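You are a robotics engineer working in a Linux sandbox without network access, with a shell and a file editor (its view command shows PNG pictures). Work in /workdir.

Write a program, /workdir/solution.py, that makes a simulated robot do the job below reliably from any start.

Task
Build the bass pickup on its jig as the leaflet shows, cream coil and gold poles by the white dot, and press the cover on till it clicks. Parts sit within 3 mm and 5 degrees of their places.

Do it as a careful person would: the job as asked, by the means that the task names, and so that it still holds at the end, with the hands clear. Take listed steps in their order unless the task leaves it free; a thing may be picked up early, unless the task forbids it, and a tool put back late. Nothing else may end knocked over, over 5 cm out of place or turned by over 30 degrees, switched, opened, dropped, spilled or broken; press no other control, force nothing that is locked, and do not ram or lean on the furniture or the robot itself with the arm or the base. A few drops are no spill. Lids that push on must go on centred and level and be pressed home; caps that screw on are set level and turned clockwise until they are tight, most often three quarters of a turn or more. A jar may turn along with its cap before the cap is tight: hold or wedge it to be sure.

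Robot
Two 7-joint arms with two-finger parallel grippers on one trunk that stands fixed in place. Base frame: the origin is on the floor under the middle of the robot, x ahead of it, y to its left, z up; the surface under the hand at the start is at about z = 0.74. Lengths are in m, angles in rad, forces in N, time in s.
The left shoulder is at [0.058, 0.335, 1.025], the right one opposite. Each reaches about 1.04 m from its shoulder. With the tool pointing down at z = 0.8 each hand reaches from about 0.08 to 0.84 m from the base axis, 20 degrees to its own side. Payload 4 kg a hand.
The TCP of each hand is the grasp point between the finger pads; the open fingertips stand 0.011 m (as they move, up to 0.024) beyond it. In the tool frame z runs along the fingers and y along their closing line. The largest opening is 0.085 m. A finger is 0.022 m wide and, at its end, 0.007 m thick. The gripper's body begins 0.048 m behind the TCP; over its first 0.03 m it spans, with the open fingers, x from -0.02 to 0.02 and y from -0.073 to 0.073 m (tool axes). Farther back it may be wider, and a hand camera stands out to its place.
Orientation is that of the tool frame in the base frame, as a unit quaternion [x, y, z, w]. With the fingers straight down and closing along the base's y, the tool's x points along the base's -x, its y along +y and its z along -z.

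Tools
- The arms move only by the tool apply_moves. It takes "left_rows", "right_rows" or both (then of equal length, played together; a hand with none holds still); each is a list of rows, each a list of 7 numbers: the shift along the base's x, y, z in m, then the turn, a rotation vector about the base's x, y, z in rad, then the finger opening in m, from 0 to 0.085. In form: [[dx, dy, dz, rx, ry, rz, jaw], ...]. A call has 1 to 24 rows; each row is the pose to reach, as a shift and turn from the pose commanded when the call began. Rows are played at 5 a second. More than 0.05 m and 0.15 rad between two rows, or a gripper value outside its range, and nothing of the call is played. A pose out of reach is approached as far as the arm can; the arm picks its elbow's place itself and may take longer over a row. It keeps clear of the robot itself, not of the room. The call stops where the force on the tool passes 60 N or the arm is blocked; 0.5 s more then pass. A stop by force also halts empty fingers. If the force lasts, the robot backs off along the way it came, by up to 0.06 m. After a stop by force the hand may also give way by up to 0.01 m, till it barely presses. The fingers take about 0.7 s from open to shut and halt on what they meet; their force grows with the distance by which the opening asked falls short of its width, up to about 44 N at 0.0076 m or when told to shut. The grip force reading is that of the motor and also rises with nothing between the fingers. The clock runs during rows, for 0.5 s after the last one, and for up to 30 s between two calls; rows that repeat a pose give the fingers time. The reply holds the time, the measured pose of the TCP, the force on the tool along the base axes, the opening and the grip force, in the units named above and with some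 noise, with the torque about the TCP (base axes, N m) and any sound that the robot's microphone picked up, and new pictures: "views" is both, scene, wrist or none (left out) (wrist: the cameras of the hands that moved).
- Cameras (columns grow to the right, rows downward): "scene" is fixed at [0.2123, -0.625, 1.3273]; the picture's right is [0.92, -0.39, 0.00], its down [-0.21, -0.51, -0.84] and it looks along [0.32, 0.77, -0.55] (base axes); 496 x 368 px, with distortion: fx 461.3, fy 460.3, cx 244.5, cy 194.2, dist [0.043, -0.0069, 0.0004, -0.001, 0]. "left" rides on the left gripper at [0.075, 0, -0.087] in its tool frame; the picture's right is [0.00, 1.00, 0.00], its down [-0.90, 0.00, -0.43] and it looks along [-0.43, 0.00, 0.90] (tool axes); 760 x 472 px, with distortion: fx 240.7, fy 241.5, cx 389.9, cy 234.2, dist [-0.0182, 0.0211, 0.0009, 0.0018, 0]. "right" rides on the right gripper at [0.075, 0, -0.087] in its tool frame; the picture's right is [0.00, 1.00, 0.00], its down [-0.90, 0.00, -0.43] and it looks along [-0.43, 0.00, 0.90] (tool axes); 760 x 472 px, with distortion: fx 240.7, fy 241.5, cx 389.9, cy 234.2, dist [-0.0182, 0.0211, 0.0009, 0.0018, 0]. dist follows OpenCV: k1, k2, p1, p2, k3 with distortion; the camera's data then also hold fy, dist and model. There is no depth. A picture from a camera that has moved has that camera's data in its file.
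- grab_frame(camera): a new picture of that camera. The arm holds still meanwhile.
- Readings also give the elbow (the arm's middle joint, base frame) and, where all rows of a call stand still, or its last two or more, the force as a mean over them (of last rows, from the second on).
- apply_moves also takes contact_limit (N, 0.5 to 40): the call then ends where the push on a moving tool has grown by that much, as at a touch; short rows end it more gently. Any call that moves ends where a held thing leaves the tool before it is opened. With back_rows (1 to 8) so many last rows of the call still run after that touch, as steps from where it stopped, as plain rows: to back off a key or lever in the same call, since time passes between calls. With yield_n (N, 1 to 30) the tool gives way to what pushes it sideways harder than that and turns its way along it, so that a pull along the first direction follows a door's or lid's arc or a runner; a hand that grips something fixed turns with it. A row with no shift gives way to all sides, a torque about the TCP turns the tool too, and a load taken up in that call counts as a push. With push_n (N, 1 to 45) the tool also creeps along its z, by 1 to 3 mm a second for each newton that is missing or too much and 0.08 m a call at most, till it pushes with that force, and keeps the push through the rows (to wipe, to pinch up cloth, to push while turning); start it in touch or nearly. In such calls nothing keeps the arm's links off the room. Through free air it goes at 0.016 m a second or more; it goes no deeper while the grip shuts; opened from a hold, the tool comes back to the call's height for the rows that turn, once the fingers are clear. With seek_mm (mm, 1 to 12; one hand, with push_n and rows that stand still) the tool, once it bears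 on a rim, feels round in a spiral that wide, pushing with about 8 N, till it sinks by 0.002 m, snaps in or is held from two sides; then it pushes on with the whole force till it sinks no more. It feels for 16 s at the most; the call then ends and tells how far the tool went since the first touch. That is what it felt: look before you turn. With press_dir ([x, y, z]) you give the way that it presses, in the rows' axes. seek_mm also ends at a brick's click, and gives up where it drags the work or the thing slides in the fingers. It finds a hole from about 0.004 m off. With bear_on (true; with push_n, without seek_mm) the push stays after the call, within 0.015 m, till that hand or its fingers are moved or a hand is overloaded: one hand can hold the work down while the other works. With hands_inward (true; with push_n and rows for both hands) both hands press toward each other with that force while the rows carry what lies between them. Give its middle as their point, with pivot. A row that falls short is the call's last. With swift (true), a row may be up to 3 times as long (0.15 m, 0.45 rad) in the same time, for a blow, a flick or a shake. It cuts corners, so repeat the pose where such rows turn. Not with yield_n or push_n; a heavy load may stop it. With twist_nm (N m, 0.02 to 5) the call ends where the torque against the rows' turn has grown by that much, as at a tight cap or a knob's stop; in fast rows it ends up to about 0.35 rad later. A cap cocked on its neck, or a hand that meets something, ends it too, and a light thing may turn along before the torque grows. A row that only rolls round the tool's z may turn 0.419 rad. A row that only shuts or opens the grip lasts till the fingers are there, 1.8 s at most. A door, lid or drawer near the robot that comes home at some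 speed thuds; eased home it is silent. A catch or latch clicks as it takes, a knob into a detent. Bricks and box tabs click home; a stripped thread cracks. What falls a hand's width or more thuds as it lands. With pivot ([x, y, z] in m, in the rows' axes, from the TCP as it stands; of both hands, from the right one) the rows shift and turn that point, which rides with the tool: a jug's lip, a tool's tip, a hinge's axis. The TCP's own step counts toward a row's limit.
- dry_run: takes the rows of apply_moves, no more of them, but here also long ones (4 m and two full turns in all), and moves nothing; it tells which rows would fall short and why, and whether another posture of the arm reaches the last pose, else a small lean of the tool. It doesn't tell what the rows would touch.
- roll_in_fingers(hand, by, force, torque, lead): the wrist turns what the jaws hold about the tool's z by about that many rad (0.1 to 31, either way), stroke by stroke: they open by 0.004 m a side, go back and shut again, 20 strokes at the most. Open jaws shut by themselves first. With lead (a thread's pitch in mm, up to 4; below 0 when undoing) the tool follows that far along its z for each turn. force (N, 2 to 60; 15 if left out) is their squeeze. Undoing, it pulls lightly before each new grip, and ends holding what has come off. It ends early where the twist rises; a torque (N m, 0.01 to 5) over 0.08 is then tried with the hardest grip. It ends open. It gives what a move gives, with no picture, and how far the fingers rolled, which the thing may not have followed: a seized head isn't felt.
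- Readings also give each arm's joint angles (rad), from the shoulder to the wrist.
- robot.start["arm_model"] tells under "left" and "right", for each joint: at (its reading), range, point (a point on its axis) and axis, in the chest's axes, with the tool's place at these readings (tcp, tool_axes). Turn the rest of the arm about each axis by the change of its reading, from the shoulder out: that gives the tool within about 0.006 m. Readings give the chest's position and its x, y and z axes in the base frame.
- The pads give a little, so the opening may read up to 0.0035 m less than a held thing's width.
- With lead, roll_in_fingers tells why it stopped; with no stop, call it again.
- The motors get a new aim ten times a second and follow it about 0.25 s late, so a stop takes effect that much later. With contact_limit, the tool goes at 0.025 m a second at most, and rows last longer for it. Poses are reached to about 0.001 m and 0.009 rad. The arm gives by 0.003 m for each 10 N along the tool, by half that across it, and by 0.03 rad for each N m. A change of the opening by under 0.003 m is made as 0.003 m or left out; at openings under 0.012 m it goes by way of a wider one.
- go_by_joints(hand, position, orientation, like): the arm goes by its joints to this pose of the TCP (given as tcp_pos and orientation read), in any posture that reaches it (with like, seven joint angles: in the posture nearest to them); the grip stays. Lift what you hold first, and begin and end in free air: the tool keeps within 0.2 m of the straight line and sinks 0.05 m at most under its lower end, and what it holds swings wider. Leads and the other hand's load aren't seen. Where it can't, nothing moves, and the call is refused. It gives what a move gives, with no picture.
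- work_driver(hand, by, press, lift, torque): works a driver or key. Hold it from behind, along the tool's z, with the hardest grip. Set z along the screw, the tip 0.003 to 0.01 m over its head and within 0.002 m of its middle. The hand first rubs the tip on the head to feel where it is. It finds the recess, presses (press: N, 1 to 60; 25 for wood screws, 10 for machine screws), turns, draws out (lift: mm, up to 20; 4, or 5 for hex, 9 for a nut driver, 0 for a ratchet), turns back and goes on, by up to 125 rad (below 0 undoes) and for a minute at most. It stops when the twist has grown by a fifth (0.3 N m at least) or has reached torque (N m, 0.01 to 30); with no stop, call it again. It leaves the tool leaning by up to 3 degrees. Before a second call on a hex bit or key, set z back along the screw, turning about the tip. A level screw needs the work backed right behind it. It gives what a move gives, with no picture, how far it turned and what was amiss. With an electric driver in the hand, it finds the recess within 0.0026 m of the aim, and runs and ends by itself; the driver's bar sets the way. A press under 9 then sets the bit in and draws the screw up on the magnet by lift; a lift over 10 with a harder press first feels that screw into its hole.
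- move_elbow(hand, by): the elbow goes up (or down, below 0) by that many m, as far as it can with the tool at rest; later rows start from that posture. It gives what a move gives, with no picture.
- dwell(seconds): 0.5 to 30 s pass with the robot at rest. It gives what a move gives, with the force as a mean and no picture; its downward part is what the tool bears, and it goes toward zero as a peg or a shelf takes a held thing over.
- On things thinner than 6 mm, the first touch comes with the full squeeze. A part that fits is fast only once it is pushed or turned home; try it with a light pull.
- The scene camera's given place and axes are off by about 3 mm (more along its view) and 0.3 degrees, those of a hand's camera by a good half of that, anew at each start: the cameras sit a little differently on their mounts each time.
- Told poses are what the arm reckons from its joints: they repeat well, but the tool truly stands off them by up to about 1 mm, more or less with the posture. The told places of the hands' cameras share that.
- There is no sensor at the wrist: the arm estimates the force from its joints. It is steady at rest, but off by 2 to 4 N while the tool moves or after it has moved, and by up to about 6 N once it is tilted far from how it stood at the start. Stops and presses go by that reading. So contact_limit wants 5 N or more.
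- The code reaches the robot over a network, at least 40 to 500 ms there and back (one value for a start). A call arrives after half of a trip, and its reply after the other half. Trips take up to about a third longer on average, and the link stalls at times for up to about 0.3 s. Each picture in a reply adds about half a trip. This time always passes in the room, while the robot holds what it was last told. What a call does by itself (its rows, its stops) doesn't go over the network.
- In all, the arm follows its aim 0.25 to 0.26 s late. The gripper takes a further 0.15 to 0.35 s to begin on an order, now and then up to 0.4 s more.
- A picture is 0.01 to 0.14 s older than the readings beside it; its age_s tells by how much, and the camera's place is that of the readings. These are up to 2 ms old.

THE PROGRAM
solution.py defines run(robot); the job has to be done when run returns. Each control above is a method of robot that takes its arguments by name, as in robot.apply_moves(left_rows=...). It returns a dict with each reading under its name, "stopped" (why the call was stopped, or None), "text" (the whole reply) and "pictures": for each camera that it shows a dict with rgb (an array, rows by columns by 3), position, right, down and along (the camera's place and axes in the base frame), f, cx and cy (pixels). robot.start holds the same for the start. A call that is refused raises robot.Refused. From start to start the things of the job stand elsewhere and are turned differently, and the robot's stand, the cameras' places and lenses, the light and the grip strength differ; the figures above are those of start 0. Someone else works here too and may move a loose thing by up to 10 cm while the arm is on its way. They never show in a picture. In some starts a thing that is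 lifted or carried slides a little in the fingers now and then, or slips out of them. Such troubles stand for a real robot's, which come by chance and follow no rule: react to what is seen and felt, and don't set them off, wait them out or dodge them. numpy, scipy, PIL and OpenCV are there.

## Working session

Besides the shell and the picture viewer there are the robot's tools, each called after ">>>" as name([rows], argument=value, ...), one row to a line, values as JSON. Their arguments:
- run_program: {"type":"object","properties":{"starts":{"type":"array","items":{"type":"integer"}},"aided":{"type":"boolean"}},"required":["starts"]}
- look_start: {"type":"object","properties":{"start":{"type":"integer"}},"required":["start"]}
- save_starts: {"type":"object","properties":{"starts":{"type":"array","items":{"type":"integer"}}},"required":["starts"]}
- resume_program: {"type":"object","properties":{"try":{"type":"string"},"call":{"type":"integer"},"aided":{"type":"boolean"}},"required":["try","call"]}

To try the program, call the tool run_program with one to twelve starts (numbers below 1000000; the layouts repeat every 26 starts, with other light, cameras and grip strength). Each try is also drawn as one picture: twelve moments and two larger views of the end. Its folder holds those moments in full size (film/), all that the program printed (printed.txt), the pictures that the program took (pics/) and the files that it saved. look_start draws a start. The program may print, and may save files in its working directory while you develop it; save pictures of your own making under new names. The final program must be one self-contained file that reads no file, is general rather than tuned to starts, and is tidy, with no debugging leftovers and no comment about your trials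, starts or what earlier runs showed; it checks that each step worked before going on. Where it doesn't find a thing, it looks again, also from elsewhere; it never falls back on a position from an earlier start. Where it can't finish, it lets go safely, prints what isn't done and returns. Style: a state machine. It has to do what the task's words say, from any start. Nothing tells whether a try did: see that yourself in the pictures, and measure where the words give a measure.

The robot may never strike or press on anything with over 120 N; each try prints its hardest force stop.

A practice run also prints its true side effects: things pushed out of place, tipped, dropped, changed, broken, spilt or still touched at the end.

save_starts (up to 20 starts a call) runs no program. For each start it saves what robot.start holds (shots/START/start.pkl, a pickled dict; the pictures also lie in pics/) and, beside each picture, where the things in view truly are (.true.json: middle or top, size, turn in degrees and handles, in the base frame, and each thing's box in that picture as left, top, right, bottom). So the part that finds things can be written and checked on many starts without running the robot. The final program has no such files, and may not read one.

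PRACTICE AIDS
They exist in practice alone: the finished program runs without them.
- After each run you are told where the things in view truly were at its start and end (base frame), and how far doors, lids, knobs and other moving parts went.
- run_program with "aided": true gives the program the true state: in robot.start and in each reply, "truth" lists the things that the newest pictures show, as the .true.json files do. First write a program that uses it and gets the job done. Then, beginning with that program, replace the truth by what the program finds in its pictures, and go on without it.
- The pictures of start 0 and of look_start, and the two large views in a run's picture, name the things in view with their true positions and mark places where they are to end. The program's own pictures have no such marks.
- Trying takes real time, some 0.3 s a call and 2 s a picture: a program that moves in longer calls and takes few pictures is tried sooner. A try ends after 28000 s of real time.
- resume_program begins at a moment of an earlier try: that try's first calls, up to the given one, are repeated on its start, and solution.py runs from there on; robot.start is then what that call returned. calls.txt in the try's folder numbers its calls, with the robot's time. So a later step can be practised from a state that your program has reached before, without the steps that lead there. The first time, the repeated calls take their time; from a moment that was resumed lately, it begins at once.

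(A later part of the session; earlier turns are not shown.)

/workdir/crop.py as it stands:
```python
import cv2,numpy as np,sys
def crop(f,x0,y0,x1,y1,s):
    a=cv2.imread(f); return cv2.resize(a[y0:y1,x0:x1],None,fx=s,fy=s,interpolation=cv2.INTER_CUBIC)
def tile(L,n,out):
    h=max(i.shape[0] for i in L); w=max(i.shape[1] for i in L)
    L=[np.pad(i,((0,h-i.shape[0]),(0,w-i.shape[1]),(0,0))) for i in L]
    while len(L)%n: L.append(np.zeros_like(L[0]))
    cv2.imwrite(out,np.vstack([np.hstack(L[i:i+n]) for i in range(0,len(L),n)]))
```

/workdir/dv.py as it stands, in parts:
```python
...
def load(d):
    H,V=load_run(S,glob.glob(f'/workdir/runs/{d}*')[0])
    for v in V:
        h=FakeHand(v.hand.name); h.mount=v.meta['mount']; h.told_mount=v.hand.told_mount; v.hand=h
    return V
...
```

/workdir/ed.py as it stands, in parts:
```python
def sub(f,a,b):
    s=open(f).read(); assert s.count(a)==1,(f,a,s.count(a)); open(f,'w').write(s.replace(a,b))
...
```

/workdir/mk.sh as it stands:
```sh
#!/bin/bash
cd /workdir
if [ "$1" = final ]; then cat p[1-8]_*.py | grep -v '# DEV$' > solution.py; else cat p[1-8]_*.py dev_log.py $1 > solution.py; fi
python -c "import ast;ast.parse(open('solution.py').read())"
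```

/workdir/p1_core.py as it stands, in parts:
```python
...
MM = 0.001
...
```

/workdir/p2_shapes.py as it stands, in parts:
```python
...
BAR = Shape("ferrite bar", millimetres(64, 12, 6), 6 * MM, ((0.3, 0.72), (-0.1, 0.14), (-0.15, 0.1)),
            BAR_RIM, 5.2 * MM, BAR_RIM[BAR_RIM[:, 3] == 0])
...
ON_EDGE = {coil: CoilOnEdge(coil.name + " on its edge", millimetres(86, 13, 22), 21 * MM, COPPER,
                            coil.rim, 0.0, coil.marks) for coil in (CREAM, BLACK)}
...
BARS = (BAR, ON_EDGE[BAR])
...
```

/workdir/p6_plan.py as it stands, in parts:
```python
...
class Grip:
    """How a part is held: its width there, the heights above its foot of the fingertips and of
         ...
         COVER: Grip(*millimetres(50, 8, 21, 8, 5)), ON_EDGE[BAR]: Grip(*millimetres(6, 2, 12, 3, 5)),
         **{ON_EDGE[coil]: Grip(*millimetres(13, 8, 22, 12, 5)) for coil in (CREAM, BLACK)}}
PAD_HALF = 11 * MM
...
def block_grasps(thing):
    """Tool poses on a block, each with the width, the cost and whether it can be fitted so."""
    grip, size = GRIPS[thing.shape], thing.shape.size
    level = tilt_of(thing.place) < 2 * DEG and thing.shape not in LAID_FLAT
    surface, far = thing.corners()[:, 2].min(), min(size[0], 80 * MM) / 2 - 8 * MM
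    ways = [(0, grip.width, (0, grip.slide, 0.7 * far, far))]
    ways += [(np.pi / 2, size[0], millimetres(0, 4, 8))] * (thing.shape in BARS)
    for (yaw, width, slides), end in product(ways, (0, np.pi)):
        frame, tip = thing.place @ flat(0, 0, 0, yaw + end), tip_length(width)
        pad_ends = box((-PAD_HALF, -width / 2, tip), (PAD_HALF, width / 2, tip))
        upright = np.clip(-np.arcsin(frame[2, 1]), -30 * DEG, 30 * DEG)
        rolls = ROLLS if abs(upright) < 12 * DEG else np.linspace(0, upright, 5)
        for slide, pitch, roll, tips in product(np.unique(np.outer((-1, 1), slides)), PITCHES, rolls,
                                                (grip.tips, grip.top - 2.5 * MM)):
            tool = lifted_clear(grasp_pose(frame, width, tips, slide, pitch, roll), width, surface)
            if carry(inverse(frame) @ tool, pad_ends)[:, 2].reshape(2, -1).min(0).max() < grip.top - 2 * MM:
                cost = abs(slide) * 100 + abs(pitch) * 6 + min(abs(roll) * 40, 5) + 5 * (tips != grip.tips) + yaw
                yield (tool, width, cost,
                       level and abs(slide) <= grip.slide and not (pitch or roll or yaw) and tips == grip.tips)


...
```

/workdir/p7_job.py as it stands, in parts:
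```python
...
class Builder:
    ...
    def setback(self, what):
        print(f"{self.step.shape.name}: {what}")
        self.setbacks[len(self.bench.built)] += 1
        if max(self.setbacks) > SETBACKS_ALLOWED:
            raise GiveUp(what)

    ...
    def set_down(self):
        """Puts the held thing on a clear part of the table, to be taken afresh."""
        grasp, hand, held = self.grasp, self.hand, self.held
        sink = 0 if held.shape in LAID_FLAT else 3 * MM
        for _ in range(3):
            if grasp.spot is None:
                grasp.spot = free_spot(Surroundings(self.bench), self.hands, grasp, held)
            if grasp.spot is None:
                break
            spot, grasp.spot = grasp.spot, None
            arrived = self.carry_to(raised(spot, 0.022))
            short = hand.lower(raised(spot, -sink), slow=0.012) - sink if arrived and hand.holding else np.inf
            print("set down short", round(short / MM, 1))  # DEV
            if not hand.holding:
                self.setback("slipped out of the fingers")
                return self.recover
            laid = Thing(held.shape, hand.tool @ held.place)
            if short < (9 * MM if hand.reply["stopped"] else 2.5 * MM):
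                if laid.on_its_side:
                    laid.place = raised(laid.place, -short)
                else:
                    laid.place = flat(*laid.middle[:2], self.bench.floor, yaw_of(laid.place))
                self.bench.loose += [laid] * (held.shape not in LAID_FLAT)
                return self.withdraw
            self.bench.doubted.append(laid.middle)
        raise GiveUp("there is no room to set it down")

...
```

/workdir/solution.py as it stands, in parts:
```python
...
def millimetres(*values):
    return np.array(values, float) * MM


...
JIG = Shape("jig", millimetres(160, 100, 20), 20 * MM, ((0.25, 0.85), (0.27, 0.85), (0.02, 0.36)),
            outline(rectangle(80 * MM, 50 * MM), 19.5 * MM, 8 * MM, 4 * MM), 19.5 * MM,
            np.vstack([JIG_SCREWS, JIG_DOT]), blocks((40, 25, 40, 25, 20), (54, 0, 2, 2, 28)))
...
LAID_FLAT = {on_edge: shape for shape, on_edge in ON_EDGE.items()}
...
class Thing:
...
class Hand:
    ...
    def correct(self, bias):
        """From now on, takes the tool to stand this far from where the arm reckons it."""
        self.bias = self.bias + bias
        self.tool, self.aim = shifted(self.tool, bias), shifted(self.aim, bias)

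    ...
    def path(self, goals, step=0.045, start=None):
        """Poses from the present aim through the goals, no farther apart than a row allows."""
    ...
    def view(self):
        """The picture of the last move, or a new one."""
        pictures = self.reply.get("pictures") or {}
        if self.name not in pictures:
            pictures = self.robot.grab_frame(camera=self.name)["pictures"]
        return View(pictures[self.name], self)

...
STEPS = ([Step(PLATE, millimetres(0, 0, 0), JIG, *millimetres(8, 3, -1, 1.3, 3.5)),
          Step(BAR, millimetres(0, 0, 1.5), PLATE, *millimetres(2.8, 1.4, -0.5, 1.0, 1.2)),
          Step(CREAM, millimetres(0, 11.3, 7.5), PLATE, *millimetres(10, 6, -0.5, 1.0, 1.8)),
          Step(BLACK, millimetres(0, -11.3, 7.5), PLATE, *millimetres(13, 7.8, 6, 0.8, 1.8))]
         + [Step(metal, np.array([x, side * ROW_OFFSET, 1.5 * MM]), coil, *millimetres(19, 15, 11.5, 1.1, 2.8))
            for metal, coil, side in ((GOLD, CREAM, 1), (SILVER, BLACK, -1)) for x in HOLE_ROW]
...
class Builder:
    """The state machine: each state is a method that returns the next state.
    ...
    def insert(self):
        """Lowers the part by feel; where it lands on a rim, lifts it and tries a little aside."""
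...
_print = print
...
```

```bash
cd /workdir && cat p3_vision.py
```

```text
# --------------------------------------------------------------------------------------
# Pictures
# --------------------------------------------------------------------------------------

def sample(image, pixels, blend=cv2.INTER_LINEAR):
    """The image at a 2D array of pixel positions; zero off the picture."""
    return cv2.remap(image, pixels.astype(np.float32), None, blend)


def likeness(tones, colour):
    """From 0 to 1: how well tones lie in the ranges of a colour."""
    low, high = np.array(colour, np.float32).T
    return np.clip(0.5 + np.minimum(tones - low, high - tones) / (0.12, 0.06, 0.06), 0, 1).min(-1)


def camera_pose(picture):
    """The camera's pose as the robot tells it."""
    axes = np.column_stack([picture[axis] for axis in ("right", "down", "along")])
    return pose(picture["position"], Rotation.from_matrix(axes).as_rotvec())


class View:
    """A picture from a hand's camera, with the hand as it stood then."""

    def __init__(self, picture, hand):
        self.hand, self.tool, self.width = hand, hand.tool, hand.width
        self.rgb = np.asarray(picture["rgb"], np.float32)
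        self.focal = np.array([picture["f"], picture.get("fy", picture["f"])])
        self.middle = np.array([picture["cx"], picture["cy"]])
        self.dist = np.array(picture.get("dist", np.zeros(5)), float)
        self.grains = {}

    @property
    def camera(self):
        return self.tool @ self.hand.mount

    def project(self, points, camera=None):
        """The pixels of points of the base frame; far off the picture for those out of view."""
        camera = self.camera if camera is None else camera
        local = (np.asarray(points) - camera[:3, 3]) @ camera[:3, :3]
        depth = np.maximum(local[..., 2], 1e-4)
        x, y = np.clip(local[..., 0] / depth, -3, 3), np.clip(local[..., 1] / depth, -3, 3)
        k1, k2, p1, p2, k3 = self.dist
        r2 = x * x + y * y
        capped = np.minimum(r2, 4.0)
        scale = 1 + capped * (k1 + capped * (k2 + capped * k3))
        return np.stack([x * scale + 2 * p1 * x * y + p2 * (r2 + 2 * x * x),
                         y * scale + 2 * p2 * x * y + p1 * (r2 + 2 * y * y)],
                        -1) * self.focal + self.middle

    def mask_without(self, hulls, mask):
        """A copy of the mask with the pictures of these convex bodies cut out."""
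        mask = mask.copy()
        for hull in hulls:
            corners = cv2.convexHull(np.round(self.project(hull)).astype(np.int32))
            cv2.fillConvexPoly(mask, corners, 0)
        return mask

    @cached_property
    def clear(self):
        """1 where the gripper does not cover the picture."""
        mask = np.zeros(self.rgb.shape[:2], np.float32)
        palm = self.project(carry(self.tool, (0, 0, -40 * MM)))[1]
        mask[3:int(palm), 3:-3] = 1
        mask = self.mask_without([carry(self.tool, hull) for hull in finger_hulls(self.width)], mask)
        return cv2.erode(mask, np.ones((3, 3), np.uint8))

    @cached_property
    def tones(self):
        """Brightness, red over green and green over blue, all relative to the table's grey."""
        rgb = cv2.GaussianBlur(self.rgb, (0, 0), 0.7)
        pixels = rgb[::4, ::4][self.clear[::4, ::4] > 0]
        peak = pixels.max(1)
        grey = pixels[(peak - pixels.min(1) < 0.3 * peak) & (peak > 50)]
        rgb = rgb / np.median(grey if len(grey) > 100 else pixels + 1, 0)
        bright = rgb.mean(2)
        return np.dstack([bright, (rgb[..., 0] - rgb[..., 1]) / (bright + 0.02),
                          (rgb[..., 1] - rgb[..., 2]) / (bright + 0.02)]).astype(np.float32)

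    def grain(self, *kind):
        if kind not in self.grains:
            self.grains[kind] = edge_field(self.rgb, *kind)
        return self.grains[kind]


def edge_field(rgb, blur, crisp=False):
    """Each pixel's edge direction as a doubled angle, 1 long on clear edges, 0 on plain areas.

    With crisp, the soft edges of shadows do not count."""
    level = np.sqrt(cv2.GaussianBlur(rgb, (0, 0), blur) + 10)
    gx, gy = (cv2.Sobel(level, -1, dx, 1 - dx) / 8 for dx in (1, 0))
    xx, yy, xy = (gx * gx).mean(2), (gy * gy).mean(2), (gx * gy).mean(2)
    weight = 1 / (xx + yy + 0.012)
    if crisp:
        weight *= 1.15 * np.clip((xx + yy) / (cv2.GaussianBlur(xx + yy, (0, 0), 2.5) + 1e-6) - 0.7, 0, 1)
    return np.dstack([xx - yy, 2 * xy]) * weight[..., None]


# --------------------------------------------------------------------------------------
# Fitting shapes to pictures
# --------------------------------------------------------------------------------------

def edges_in(view, shape, place, mask):
    """The shape's edge samples that are open to the view, their pixels and outward normals."""
    edges = shape.edges(carry(inverse(place), view.camera[:3, 3]))
    pixels, along, out = (view.project(carry(place, edges[:, :3] + 1e-4 * shift))
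                          for shift in (0, edges[:, 3:6], edges[:, 6:9]))
    normals = (along - pixels)[:, ::-1] * (1, -1)
    normals /= np.linalg.norm(normals, axis=1, keepdims=True) + 1e-12
    normals *= np.where(((out - pixels) * normals).sum(1) < 0, -1, 1)[:, None]
    shown = sample(mask, pixels[None])[0] > 0.99
    return edges[shown], pixels[shown], normals[shown]


def projected(view, trials, points):
    """The pixels of a thing's points, a row for each trial pose."""
    return view.project(points @ trials[:, :3, :3].transpose(0, 2, 1) + trials[:, None, :3, 3])


def agreement(views, shape, place, trials, blur=0.7):
    """For each trial pose near a place: how well the pictures' edges bear it out (up to 1)."""
    total, count = np.zeros(len(trials)), 0
    for view in views:
        edges, _, normals = edges_in(view, shape, place, view.clear)
        if len(edges):
            doubled = np.column_stack([normals[:, 0] ** 2 - normals[:, 1] ** 2, 2 * normals.prod(1)])
            grain = view.grain(blur, shape in BARS and blur < 1)
            total += (sample(grain, projected(view, trials, edges[:, :3])) * doubled).sum((1, 2))
            count += len(edges)
    return total / max(count, 20)


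def support(views, shape, place):
    return agreement(views, shape, place, place[None])[0]


def varied(place, steps):
    """The place moved by each row of steps along and about its own axes."""
    moves = np.tile(np.eye(4), (len(steps), 1, 1))
    moves[:, :3, :3], moves[:, :3, 3] = Rotation.from_rotvec(steps[:, 3:]).as_matrix(), steps[:, :3]
    return place @ moves


def comb(views, shape, place, reach, step):
    """The best pose on a grid round a place, with a reach and a step for each of its own axes."""
    counts = np.round(reach / np.maximum(step, 1e-9))
    trials = varied(place, np.array(list(product(*(np.arange(-count, count + 1) for count in counts)))) * step)
    return trials[np.argmax(agreement(views, shape, place, trials))]


def home_in(views, shape, place):
    """The best pose in all six freedoms, by random trials that close in on colour and edges."""
    draws = np.random.default_rng(0)
    mean, spread = np.zeros(6), np.diag(freedom(6, 4, 7, 12, 9, 5) ** 2)
    for blur in (2.5,) * 6 + (1.4,) * 5 + (0.7,) * 4:
        steps = draws.multivariate_normal(mean, spread, 400)
        trials = varied(place, steps)
        score = agreement(views, shape, varied(place, mean[None])[0], trials, blur) + 0.4 * np.mean(
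            [likeness(sample(view.tones, projected(view, trials, shape.body_points())), shape.colour)
             for view in views], (0, 2))
        best = steps[np.argsort(score)[-40:]]
        mean, spread = best.mean(0), 0.25 * spread + 0.75 * np.cov(best.T)
    return refine(views, shape, varied(place, mean[None])[0], freedom(1.5, 1.5, 1.5, 3, 2, 1.5))


def nearest_edges(view, shape, place, reach, mask):
    """Edge samples paired with the strongest picture edge within reach (pixels) of each."""
    edges, pixels, normals = edges_in(view, shape, place, mask)
    if not len(edges):
        return edges[:, :3], pixels, normals
    offsets = np.arange(-reach - 0.75, reach + 0.76, 0.25)
    profile = sample(view.rgb, pixels[:, None] + normals[:, None] * offsets[:, None], cv2.INTER_CUBIC)
    fall = profile[:, :-4] - profile[:, 4:]
    strength = np.where(edges[:, 9:] == 0, np.linalg.norm(fall, axis=2),
                        fall.sum(2) * edges[:, 9:] / np.sqrt(3))
    peak = strength.argmax(1)
    good = (peak > 0) & (peak < strength.shape[1] - 1) & (strength.max(1) > 6)
    before, at, after = (strength[good, peak[good] + step] for step in (-1, 0, 1))
    found = offsets[peak[good] + 2] + 0.125 * (before - after) / np.minimum(before - 2 * at + after, -1e-6)
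    return edges[good, :3], pixels[good] + normals[good] * found[:, None], normals[good]


def adjust(views, pairs, placed, guess, reach):
    """The values, each of unit spread, for which placed(values) lays the samples on their edges."""
    def misses(values):
        place = placed(values)
        return np.concatenate([((view.project(carry(place, points)) - pixels) * normals).sum(1)
                               for view, (points, pixels, normals) in zip(views, pairs)])

    unit = np.eye(len(guess))
    for _ in range(4):
        off = misses(guess)
        slopes = np.array([misses(guess + 0.01 * step) - off for step in unit]) / 0.01
        weighted = slopes / (0.25 + (off / (0.6 * reach)) ** 2)
        guess = guess - np.linalg.solve(weighted @ slopes.T + unit, weighted @ off + guess)
    return guess


def refine(views, shape, place, spread, hidden=(), reaches=(2.5, 1.5, 1.25), expected=None):
    """Fits a pose to the edges; spread is how far it may stray from the expected, by axis."""
    expected = place if expected is None else expected
    masks = [view.mask_without(hidden, view.clear) for view in views]
    spread = np.maximum(spread, 1e-7)
    offset = inverse(expected) @ place
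    guess = np.r_[offset[:3, 3], turn_of(offset)] / spread

    def placed(values):
        return expected @ pose(*np.split(values * spread, 2))

    for reach in reaches:
        pairs = [nearest_edges(view, shape, placed(guess), reach, mask)
                 for view, mask in zip(views, masks)]
        guess = adjust(views, pairs, placed, guess, reach)
    return placed(guess)


def freedom(x=0.0, y=0.0, z=0.0, roll=0.0, pitch=0.0, yaw=0.0):
    """Six amounts from millimetres and degrees."""
    return np.array([x * MM, y * MM, z * MM, roll * DEG, pitch * DEG, yaw * DEG])


def colour_share(views, shape, place):
    """How much of a block's top has its colour, in the view where most has."""
    shares = [0.0]
    for view in views:
        pixels = view.project(carry(place, shape.body_points()))[None]
        shown = sample(view.clear, pixels)[0] > 0.99
        if shown.sum() > 5:
            shares.append(likeness(sample(view.tones, pixels)[0][shown], shape.colour).mean())
    return max(shares)


def best_views(views, place, count):
    """The views that show a place from nearest and most from above."""
    around = carry(place, box((-0.012, -0.012, 0), (0.012, 0.012, 0.02)))
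    rated = []
    for view in views:
        ray = view.camera[:3, 3] - place[:3, 3]
        if sample(view.clear, view.project(around)[None]).min() > 0.99:
            rated.append((np.linalg.norm(ray) ** 2 / ray[2], len(rated), view))
    return [view for *_, view in sorted(rated)[:count]]


# --------------------------------------------------------------------------------------
# Finding things on the table
# --------------------------------------------------------------------------------------

LEAST_MERIT, SURE_MERIT = 0.56, 0.72


class Plan:
    """A grid over the table: rows run along the base's x, columns along its y."""

    def __init__(self, low, high, cell):
        self.low, self.cell = np.array(low), cell
        self.xy = np.dstack(np.meshgrid(np.arange(low[0], high[0], cell),
                                        np.arange(low[1], high[1], cell), indexing="ij"))

    def seen(self, view, z):
        """The pixel of each cell at this height, and how well the view shows it."""
        points = np.dstack([self.xy, np.full(self.xy.shape[:2], z)])
        pixels = view.project(points).astype(np.float32)
        ray = view.camera[:3, 3] - points
        steep = ray[..., 2] / np.linalg.norm(ray, axis=2)
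        shown = sample(cv2.erode(view.clear, np.ones((7, 7), np.uint8)), pixels)
        return pixels, (shown * np.where(steep > 0.5, steep ** 4, 0)).astype(np.float32)

    def blend(self, views, z, layer):
        """The mean over the views of layer(view, pixels)."""
        total, weights = 0, 0.05
        for view in views:
            pixels, weight = self.seen(view, z)
            if weight.any():
                values = np.atleast_3d(layer(view, pixels))
                total, weights = total + values * weight[..., None], weights + weight[..., None]
        return (total / weights).astype(np.float32)

    def cells(self, points):
        """Column and row of points of the base frame."""
        return ((np.asarray(points)[..., :2] - self.low) / self.cell)[..., ::-1]

    def cover(self, image, points, value):
        corners = cv2.convexHull(np.round(self.cells(points)).astype(np.int32))
        cv2.fillConvexPoly(image, corners, value)

    def peaks(self, score, apart, floor, count):
        """The strongest local maxima, as (row, column)."""
        size = 2 * int(apart / self.cell) + 1
        top = (score >= cv2.dilate(score, np.ones((size, size), np.uint8))) & (score > floor)
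        cells = []
        for cell in sorted(zip(*np.nonzero(top)), key=lambda cell: -score[cell]):
            if len(cells) < count and all(np.hypot(*np.subtract(cell, other)) > size / 2 for other in cells):
                cells.append(cell)
        return cells


@dataclass(eq=False)
class Thing:
    shape: Shape
    place: np.ndarray

    def corners(self, margin=0.0):
        return carry(self.place, self.shape.corners(margin))

    @property
    def middle(self):
        return carry(self.place, (0, 0, self.shape.size[2] / 2))

    @property
    def solids(self):
        return [carry(self.place, solid) for solid in self.shape.solids] or [self.corners()]

    @property
    def on_its_side(self):
        return tilt_of(self.place) > 55 * DEG

    def sliding(self, shift, turn):
        """The freedom, by its own axes, that it has on a level surface (mm, degrees)."""
        upward = abs(self.place[2, :3]) > 0.7
        turns = turn * upward * (1, 1, not isinstance(self.shape, Pole))
        return freedom(*shift * ~upward, *turns)

    def distance(self, point):
        """How far a point lies from its outline, as seen from above; 0 inside."""
        outline = cv2.convexHull(self.corners()[:, :2].astype(np.float32))
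        return max(0.0, -cv2.pointPolygonTest(outline, tuple(map(float, point[:2])), True))


def squared(thing, axis):
    """The thing, turned about its middle by the least that lays one of its edges along an axis."""
    edge = thing.place[:3, np.argmax(abs(thing.place[axis, :3]))]
    turn, _ = Rotation.align_vectors([np.eye(3)[axis] * np.sign(edge[axis])], [edge])
    return Thing(thing.shape, pose(thing.middle, turn.as_rotvec()) @ shifted(thing.place, -thing.middle))


def block_hints(views, plan, shape, level, taken, count):
    """Flat poses at this height where the block's colour fills its outline, each with a score."""
    tint = plan.blend(views, level + shape.face,
                      lambda view, pixels: likeness(sample(view.tones, pixels), shape.colour))[..., 0]
    for thing in taken:
        if thing.place[2, 3] + thing.shape.face > level + 8 * MM:
            plan.cover(tint, thing.corners(), 0)
    reach = int((shape.size[0] / 2 + 12 * MM) / plan.cell)
    x, y = np.mgrid[-reach:reach + 1, -reach:reach + 1] * plan.cell
    yaws, scores = np.arange(0, np.pi, 7.5 * DEG), []
    for yaw in yaws:
        outside = np.maximum(abs(x * np.cos(yaw) + y * np.sin(yaw)) - shape.size[0] / 2,
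                             abs(y * np.cos(yaw) - x * np.sin(yaw)) - shape.size[1] / 2)
        inner, border = outside < 0, (outside > MM) & (outside < 8 * MM)
        scores.append(cv2.filter2D(tint, -1, inner / inner.sum() - border / border.sum(),
                                   borderType=cv2.BORDER_CONSTANT))
    best, turn = np.max(scores, 0), np.argmax(scores, 0)
    return [(best[cell], flat(*plan.xy[cell], level, yaws[turn[cell]]))
            for cell in plan.peaks(best, 15 * MM, 0.15, count)]


def likeliest(hints, shape, doubt):
    return [place for _, place in sorted(hints, key=lambda hint: 2 * doubt(Thing(shape, hint[1])) - hint[0])]


def block_merit(views, shape, place):
    return support(views, shape, place) * (colour_share(views, shape, place) > 0.35)


def find_block(views, plan, shape, floor, taken, doubt, count=3):
    """The best match of a block that rests on the table, and its merit less the doubt(thing)."""
    best, found = -np.inf, None
    for place in likeliest(block_hints(views, plan, shape, floor, taken, 50), shape, doubt)[:20]:
        near = best_views(views, place, count)
        if near and best < SURE_MERIT:
            place = comb(near, shape, place, freedom(7.5, 7.5, yaw=7.5), freedom(1.25, 1.25, yaw=1.25))
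            thing = Thing(shape, refine(near, shape, place, freedom(2, 2, yaw=2), reaches=(1.5, 1.25)))
            merit = block_merit(near, shape, thing.place)
            print("block", shape.name, np.round(thing.middle / MM), round(merit, 2), round(doubt(thing), 2)) if merit > 0.5 and (shape in BARS or shape in LAID_FLAT) else 0  # DEV
            if merit > LEAST_MERIT and merit - doubt(thing) > best:
                best, found = merit - doubt(thing), thing
    return best, found


def find_fallen(views, plan, shape, floor, taken, doubt):
    """The same for a block that lies askew or on other things."""
    hints = [hint for level in floor + millimetres(4, 13, 21, 28, 38)
             for hint in block_hints(views, plan, shape, level, taken, 6)]
    best, found = -np.inf, None
    for place in likeliest(hints, shape, doubt)[:12]:
        near = best_views(views, place, 4)
        if len(near) > 1 and best < SURE_MERIT:
            thing = Thing(shape, home_in(near, shape, place))
            level = refine(near, shape, squared(thing, 2).place, freedom(2, 2, 2, yaw=2))
            if tilt_of(thing.place) < 30 * DEG and support(near, shape, level) > support(near, shape, thing.place) - 0.05:
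                thing.place = level
            merit = block_merit(near, shape, thing.place) * (thing.corners()[:, 2].min() > floor - 3 * MM)
            print("fallen", shape.name, np.round(thing.middle / MM), round(tilt_of(thing.place) / DEG), round(merit, 2)) if merit > 0.45 else 0  # DEV
            if merit > LEAST_MERIT and merit - doubt(thing) > best:
                best, found = merit - doubt(thing), thing
    return best, found


def find_jig(views, plan, floor):
    """The jig, turned so that its dot lies on its own +y side."""
    _, jig = find_block(views, plan, JIG, floor, [], lambda thing: 0, count=1)
    if jig:
        def whiteness(place):
            spot = carry(place, box(millimetres(-3, 35, 20), millimetres(3, 41, 20)))
            return sum(sample(view.tones, view.project(spot)[None])[0, :, 0].mean()
                       for view in best_views(views, place, 4))
        jig.place = max((jig.place, jig.place @ HALF_TURN), key=whiteness)
    return jig


def calibrate(hand, views, jig):
    """Fits the camera's mount and the jig's place to the jig's marks; tells how well they fit."""
    pairs = []
    for view in views:
        place = comb([view], JIG, jig.place, freedom(12, 12, yaw=2), freedom(0.75, 0.75, yaw=1))
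        place = refine([view], JIG_MARKS, place, freedom(2, 2, 4, 0.5, 0.5, 1), reaches=(4, 3, 2))
        pairs.append(nearest_edges(view, JIG_MARKS, place, 1.5, view.clear))
    spread = np.r_[freedom(3, 3, 3, 0.4, 0.4, 0.4), 10 * MM, 10 * MM, 3 * DEG]

    def placed(values):
        shift = values * spread
        hand.mount = hand.told_mount @ pose(shift[:3], shift[3:6])
        return jig.place @ flat(shift[6], shift[7], 0, shift[8])

    guess = np.zeros(len(spread))
    for reach in (20, 4, 1.5, 1.25):
        guess = adjust(views, pairs, placed, guess, reach)
        if reach < 5:
            pairs = [nearest_edges(view, JIG_MARKS, placed(guess), 1.5, view.clear) for view in views]
    jig.place = placed(guess)
    return support(views, JIG_MARKS, jig.place)


def ring_kernel(radius, cell):
    """Filters for the two layers of an edge field that answer 1 to a circle of this radius."""
    reach = int(radius / cell) + 2
    y, x = np.mgrid[-reach:reach + 1, -reach:reach + 1] * cell
    weight = np.clip(1 - abs(np.hypot(x, y) - radius) / (1.2 * cell), 0, 1)
    angle = 2 * np.arctan2(y, x)
    return np.cos(angle) * weight / weight.sum(), np.sin(angle) * weight / weight.sum()


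def disc_scores(views, plan, z):
    """For each cell: how well the views show the round top of a pole there, at this height."""
    kernels = ring_kernel(POLE_RADIUS - 0.4 * MM, plan.cell)

    def layer(view, pixels):
        grain = edge_field(sample(view.rgb, pixels), 0.6)
        return sum(cv2.filter2D(grain[..., k], -1, kernel) for k, kernel in enumerate(kernels))

    return plan.blend(views, z, layer)[..., 0]


def goldness(views, place):
    """The share of a pole's picture that is yellow, glare apart."""
    body = carry(place, np.vstack([ring(0, 0, z, 2.5 * MM, 8)[:, :3] for z in np.linspace(4, 22, 7) * MM]))
    tones = []
    for view in views:
        pixels = view.project(body)[None]
        usable = (sample(view.clear, pixels)[0] > 0.99) & (sample(view.rgb, pixels)[0].min(1) < 235)
        tones += list(sample(view.tones, pixels)[0, usable, 2])
    return np.mean(np.array(tones + [0]) > 0.3)


def pole_of(views, place):
    """A pole of the metal that the views show at this place."""
    return Thing(GOLD if goldness(views, place) > 0.22 else SILVER, place)


def standing_poles(views, plan, z, allowed, leaning):
    """Poles that stand at this height on the allowed cells, each with its merit."""
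    score = disc_scores(views, plan, z + POLE_LENGTH - 0.5 * MM) * allowed
    for cell in plan.peaks(score, 6 * MM, 0.35, 14):
        place = flat(*plan.xy[cell], z, 0)
        near = best_views(views, place, 4)
        if near:
            if leaning:
                place = leaning_pole(near, place)
            else:
                place = refine(near, GOLD, place, freedom(1.5, 1.5), reaches=(2, 1.5, 1.25))
            yield support(near, GOLD, place), pole_of(near, place)


def leaning_pole(views, place):
    """Fits a pole that may lean, turning it about its top, which shows best."""
    top = pose((0, 0, POLE_LENGTH))
    trials = np.array([place @ top @ pose((0, 0, z), (roll, pitch, 0)) @ inverse(top)
                       for z in millimetres(-2, 0) for roll, pitch in product(np.arange(-3, 4) * 6 * DEG, repeat=2)])
    place = trials[np.argmax(agreement(views, GOLD, place, trials))]
    return refine(views, GOLD, place, freedom(3, 3, 2, 8, 8), reaches=(1.5, 1.5, 1.25))


def lying_pose(x, y, z, yaw):
    """The pose of a pole that lies at this height with its middle over x, y."""
    return flat(x, y, z + POLE_RADIUS, yaw) @ pose((-POLE_LENGTH / 2, 0, 0), (0, np.pi / 2, 0))


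def lying_poles(views, plan, z, allowed, slack=0.0):
    """Poles that lie at this height on the allowed cells, each with its merit."""
    grain = plan.blend(views, z + POLE_RADIUS, lambda view, pixels: edge_field(sample(view.rgb, pixels), 0.6))
    reach = int(15 * MM / plan.cell)
    x, y = np.mgrid[-reach:reach + 1, -reach:reach + 1] * plan.cell
    yaws, scores = np.arange(0, np.pi, 10 * DEG), []
    for yaw in yaws:
        along, across = abs(x * np.cos(yaw) + y * np.sin(yaw)), abs(y * np.cos(yaw) - x * np.sin(yaw))
        sides = (abs(across - POLE_RADIUS) < MM) & (along < 9 * MM)
        ends = (abs(along - POLE_LENGTH / 2) < 1.2 * MM) & (across < 3 * MM)
        scores.append(cv2.filter2D(grain @ np.float32((np.cos(2 * yaw), -np.sin(2 * yaw))), -1,
                                   0.6 * sides / sides.sum() - 0.4 * ends / ends.sum()))
    for cell in plan.peaks(np.max(scores, 0) * allowed, 8 * MM, 0.25, 6):
        place = lying_pose(*plan.xy[cell], z, yaws[np.argmax([score[cell] for score in scores])])
        near = best_views(views, place, 4)
        if near:
            place = refine(near, GOLD, place, freedom(slack / MM, 2, 2, 8), reaches=(2, 1.5, 1.25))
            yield support(near, GOLD, place), pole_of(near, place)


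# --------------------------------------------------------------------------------------
# Parts in the hand and on their seats
# --------------------------------------------------------------------------------------

def held_pose(view, held):
    """Where the view shows a held block; None if it has slid too far to be fitted as it is."""
    shape, expected = held.shape, view.tool @ held.place
    unmoved = comb([view], shape, expected, freedom(1), freedom(0.25))
    unmoved = refine([view], shape, unmoved, freedom(0.5, 0.5, yaw=0.7), reaches=(1.5, 1.25))
    place = comb([view], shape, expected, freedom(1, 0, 7, 0, 12), freedom(1, 0, 0.5, 0, 1))
    place = refine([view], shape, place, freedom(0.5, 0.5, 1, 0.5, 1.5, 0.7))
    print("free", np.round((inverse(expected) @ place)[:3, 3] / MM, 1), round(turn_of(inverse(expected) @ place)[1] / DEG, 1), round(support([view], shape, place), 2), end=" ")  # DEV
    if (support([view], shape, unmoved) > support([view], shape, place) - 0.1
            and close(unmoved, expected, 1.1 * MM, 2 * DEG)):
        place = unmoved
    off = inverse(expected) @ place  # DEV
    print("held", np.round(off[:3, 3] / MM, 1), np.round(turn_of(off) / DEG, 1), round(support([view], shape, place), 2))  # DEV
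    return place if support([view], shape, place) > 0.6 and close(place, expected, 6 * MM, 8 * DEG) else None


def seated_offset(views, shape, seat):
    """How a part that is on or above its seat stands off it; None if it is not there."""
    if isinstance(shape, Pole):
        rises = np.array([seat @ pose((0, 0, z)) for z in np.arange(-1, 19, 0.5) * MM])
        place = rises[np.argmax(agreement(views, POLE_HEAD, seat, rises))]
        place = refine(views, POLE_HEAD, place, freedom(0.4, 0.4, 1), reaches=(1.5, 1.25))
        top = carry(place, ring(0, 0, POLE_LENGTH, 2 * MM, 8)[:, :3])
        bright = min(np.median(sample(view.tones, view.project(top)[None])[0, :, 0]) for view in views)
        merit, least = support(views, POLE_HEAD, place) * (bright > 0.4), 0.3
        print("bright", round(bright, 2), end=" ")  # DEV
    else:
        rises = np.array([seat @ pose((x, y, z), (0, pitch, 0)) for x, y, z, pitch in product(
            millimetres(-1, 0, 1), millimetres(-1, 0, 1), np.arange(0, 21) * MM, np.arange(-6, 7) * 1.5 * DEG)])
        place = rises[np.argmax(agreement(views, shape, seat, rises))]
        place = refine(views, shape, place, freedom(1, 1, 1.5, 1, 1.5, 1))
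        merit, least = block_merit(views, shape, place), 0.65
    offset = inverse(seat) @ place
    print("seated", np.round(offset[:3, 3] / MM, 1), np.round(turn_of(offset) / DEG, 1), round(merit, 2))  # DEV
    return offset if merit > least and np.linalg.norm(offset[:2, 3]) < 2.5 * MM and abs(yaw_of(offset)) < 3 * DEG else None
```

```bash
cd /workdir && cat ed.py | head -30; python - <<'E'
import pickle, numpy as np
np.set_printoptions(suppress=True, precision=6)
V=pickle.load(open('runs/029_start1042/views.pkl','rb'))
m={}
for v in V[:64]: m[v['hand']]=v['mount']
v=V[63]
s=f'''
_MOUNTS = {{'left': {m['left'].tolist()}, 'right': {m['right'].tolist()}}}
_JIG = {v['jig'][1].tolist()}
_BUILT = {[b[1].tolist() for b in v['built']]}
def run(robot):
    b = Builder(robot)
    for hand, bias in zip(b.hands, ((0.3, -0.3, 0.2), (-0.3, 0.3, -0.2))):
        hand.mount = np.array(_MOUNTS[hand.name]); hand.correct(millimetres(*bias))
    b.bench.floor = 0.7405
    b.bench.jig = Thing(JIG, np.array(_JIG))
    b.bench.built = [Thing(s.shape, np.array(p)) for s, p in zip(STEPS, _BUILT)]
    state = b.survey
    t0 = robot.start['time']
    while state and len(b.bench.built) < 3 and max(h.reply['time'] for h in b.hands) < t0 + 200:
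        state = state()
    _print(''.join(_lines)[-1500:])
_lg = Builder.let_go
def _l(self, margin):
    righting = self.held.shape in LAID_FLAT
    if righting: self.hand.view()
    _lg(self, margin)
    if righting: self.hand.view()
Builder.let_go = _l
'''
open('har_edge.py','w').write(s)
E
python - <<'E'
import sys; sys.path.insert(0,'/workdir')
import os; os.chdir('/workdir')
from ed import sub
sub('p6_plan.py','Grip(*millimetres(13, 8, 22, 12, 5))','Grip(*millimetres(13, 14, 22, 12, 5))')
E
./mk.sh har_edge.py; grep -n "Grip(\*millimetres(13" solution.py
```

```text
def sub(f,a,b):
    s=open(f).read(); assert s.count(a)==1,(f,a,s.count(a)); open(f,'w').write(s.replace(a,b))
def between(f,a,b,new):
    s=open(f).read(); assert s.count(a)==1,(f,a,s.count(a)); i=s.index(a); j=s.index(b,i+len(a)) if b else len(s)
    open(f,'w').write(s[:i]+new+s[j:])
1201:         **{ON_EDGE[coil]: Grip(*millimetres(13, 14, 22, 12, 5)) for coil in (CREAM, BLACK)}}
```

>>> resume_program(try="029_start1042", call=97)

```text
start 1042: the program ran to its end; ended at 333 s after 40 calls; force stops 0; side effects: none; picture: runs/030_start1042/film.png
truly, at the start (base frame, m): brass base plate middle [0.431, -0.004, 0.749], turned -111.0 degrees; ferrite bar middle [0.691, 0.12, 0.743], turned -171.0 degrees; cream coil middle [0.475, 0.253, 0.746], turned 105.0 degrees; black coil middle [0.58, 0.206, 0.746], turned 46.0 degrees; gold pole piece middle [0.342, -0.216, 0.751], turned -17.0 degrees; gold pole piece middle [0.744, 0.079, 0.751], turned 14.0 degrees; gold pole piece middle [0.75, 0.115, 0.751], turned 45.0 degrees; gold pole piece middle [0.506, 0.081, 0.751], turned 54.0 degrees; silver pole piece middle [0.455, 0.166, 0.751], turned 97.0 degrees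; silver pole piece middle [0.596, 0.108, 0.751], turned -35.0 degrees; silver pole piece middle [0.562, 0.139, 0.751], turned -156.0 degrees; silver pole piece middle [0.727, -0.183, 0.751], turned -2.0 degrees; pickup cover middle [0.713, -0.044, 0.751], turned -137.0 degrees; pole holder middle [0.573, -0.18, 0.747], turned 0.0 degrees
truly, at the end (base frame, m): brass base plate middle [0.589, -0.015, 0.769], turned -90.0 degrees; ferrite bar middle [0.589, -0.015, 0.765], turned 90.0 degrees; cream coil middle [0.577, -0.015, 0.774], turned 90.0 degrees; black coil middle [0.58, 0.206, 0.746], turned 46.0 degrees; gold pole piece middle [0.342, -0.216, 0.751], turned -17.0 degrees; gold pole piece middle [0.744, 0.079, 0.751], turned 14.0 degrees; gold pole piece middle [0.506, 0.081, 0.751], turned 54.0 degrees; silver pole piece middle [0.455, 0.166, 0.751], turned 97.0 degrees; silver pole piece middle [0.596, 0.108, 0.751], turned -35.0 degrees; silver pole piece middle [0.562, 0.139, 0.751], turned -156.0 degrees; silver pole piece middle [0.727, -0.183, 0.751], turned -2.0 degrees; pickup cover middle [0.713, -0.044, 0.751], turned -137.0 degrees; pole holder middle [0.573, -0.18, 0.747], turned 0.0 degrees; pickup leaflet middle [0.882, -0.023, 0.873], turned -89.0 degrees
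block cream coil on its edge [494. -16. 752.] 0.89 0.0
  stock pol[573,-181,748] cov[714,-45,751] bla[581,206,747] cre[494,-16,752] gol[342,-216,751] gol[507,81,751] gol[751,115,752] gol[744,78,752] sil[455,166,752] sil[596,108,751] sil[728,-183,751] sil[562,139,752]
== [2] v12 t=244.9 cream coil on its edge [494. -16. 752.] right twist 128 lean [0. 0.] open 27 fits False cost 9.2 [455. -33. 773.]
inspect [-0.4 -0.3 -0. ] 0.9
pick short -0.3 width 0.0129
set down short -0.3
  stock pol[573,-181,748] cov[714,-45,751] cre[452,-19,747] bla[581,205,747] gol[342,-216,751] gol[507,81,751] gol[751,115,752] gol[744,78,751] sil[455,166,751] sil[727,-184,751] sil[596,107,752] sil[562,138,752]
== [2] v27 t=295.0 cream coil [452. -19. 747.] right twist 205 lean [-0. -0.] open 36 fits True cost 0.6 
inspect [ 0.7  0.1 -0. ] 0.98
pick short 0.0 width 0.0221
free [-0.5  0.1 -0.5] 0.1 0.97 held [-0.2  0.2 -0. ] [-0. -0. -0.] 0.96
insert (0, 0) 0.8 [0.1 0.4]
seated [-0.2 -0.1  0.1] [-0.9  0.2 -0.3] 0.97
```

```bash
cd /workdir && cat dv.py | head -30; python dv.py 030_start1042 13,14,15 1.0 2>&1 | tail -2
```

```text
import sys,time
exec(''.join(open(f).read() for f in sorted(__import__('glob').glob('/workdir/p[1-8]_*.py'))))
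S=sys.modules[__name__]
from dev_load import *
from crop import tile
SH={s.name:s for s in (JIG,HOLDER,PLATE,BAR,CREAM,BLACK,COVER,GOLD,SILVER,*LAID_FLAT)}
def load(d):
    H,V=load_run(S,glob.glob(f'/workdir/runs/{d}*')[0])
    for v in V:
        h=FakeHand(v.hand.name); h.mount=v.meta['mount']; h.told_mount=v.hand.told_mount; v.hand=h
    return V
def show(v,items=(),box=(240,130,540,400),s=2):
    x0,y0,x1,y1=box
    im=cv2.resize(np.clip(v.rgb[y0:y1,x0:x1,::-1]*1.2,0,255).astype(np.uint8),None,fx=s,fy=s,interpolation=cv2.INTER_CUBIC)
    for k,(sh,pl) in enumerate(items):
        _,px,_=edges_in(v,sh,pl,v.clear)
        for u in px: cv2.circle(im,tuple(np.round(((u-(x0,y0)+.5)*s-.5)*8).astype(int)),6,((0,255,0),(255,0,255),(255,255,0))[k%3],-1,cv2.LINE_AA,3)
    cv2.putText(im,f'{v.tag} {v.meta["step"]} {v.hand.name[0]}',(4,16),0,.55,(255,255,255),1)
    return im
if __name__=='__main__':
    V=load(sys.argv[1]); idx=eval('np.r_['+sys.argv[2]+']'); s=float(sys.argv[3]) if len(sys.argv)>3 else 1.5
    bx=eval(sys.argv[4]) if len(sys.argv)>4 else (240,130,540,400)
    tile([show(V[i],s=s,box=bx) for i in idx],min(len(idx),int(1800/((bx[2]-bx[0])*s))),'/workdir/v/a.png')
```

View /workdir/v/a.png

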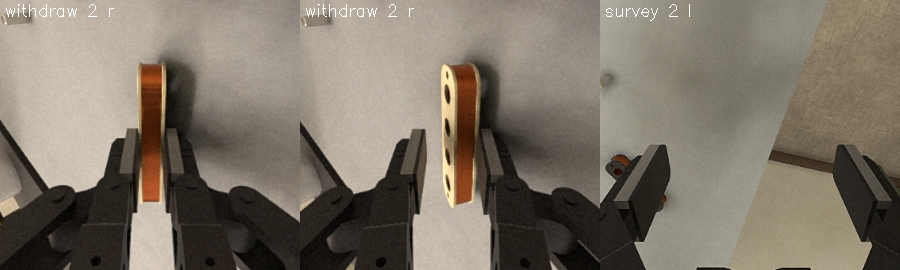

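```bash
cd /workdir && python - <<'E'
from ed import sub
sub('p6_plan.py','''    ways = [(0, grip.width, (0, grip.slide, 0.7 * far, far))]
    ways += [(np.pi / 2, size[0], millimetres(0, 4, 8))] * (thing.shape in BARS)
    for (yaw, width, slides), end in product(ways, (0, np.pi)):''','''    ways = [(0, grip.width, (0, grip.slide, 0.7 * far, far), 6 * (thing.shape is ON_EDGE[BAR]))]
    ways += [(np.pi / 2, size[0], millimetres(0, 4, 8), 1.5)] * (thing.shape in BARS)
    for (yaw, width, slides, extra), end in product(ways, (0, np.pi)):''')
sub('p6_plan.py','''cost = abs(slide) * 100 + abs(pitch) * 6 + min(abs(roll) * 40, 5) + 5 * (tips != grip.tips) + yaw''',
 '''cost = extra + abs(slide) * 100 + abs(pitch) * 6 + min(abs(roll) * 40, 5) + 5 * (tips != grip.tips)''')
sub('p7_job.py','''        sink = 0 if held.shape in LAID_FLAT else 3 * MM
''','''        sink = 3 * MM
        if held.shape in LAID_FLAT:
            self.setback("has to be tipped onto its face")
            sink = 0
''')
E
./mk.sh; cat last.sh; cat lst.txt | head -5
```

```text
#!/bin/bash
# compact logs of the newest run call
cd /workdir; n=$(ls runs | tail -1 | cut -c1-3)
for d in runs/${n}_*; do echo "## $d"; bash lg3.sh ${d#runs/} | grep -v "fits True\|^bright\|^seated.* \(0.[6-9][0-9]*\|1.[0-9]*\)$\|^block\|^press\|heard: snap\|^The pickup" | sed 's/^  stock.*/  stock/' | cut -c1-${W:-150} | head -${1:-40}; done
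== 0 [0.4839, 0.2483, 1.0652] [0.449, -0.1013, 1.0732] [ 0.2123 -0.625   1.3273]
    black coil [0.713, 0.117, 0.746] [0.086, 0.022, 0.013] 52.0 0 [0.74, 0.753]
    brass base plate [0.43, 0.239, 0.749] [0.12, 0.05, 0.018] 160.0 0 [0.74, 0.757]
    cream coil [0.607, 0.268, 0.746] [0.086, 0.022, 0.013] 177.0 0 [0.74, 0.753]
    ferrite bar [0.404, 0.07, 0.743] [0.064, 0.012, 0.006] 92.0 0 [0.74, 0.746]
```

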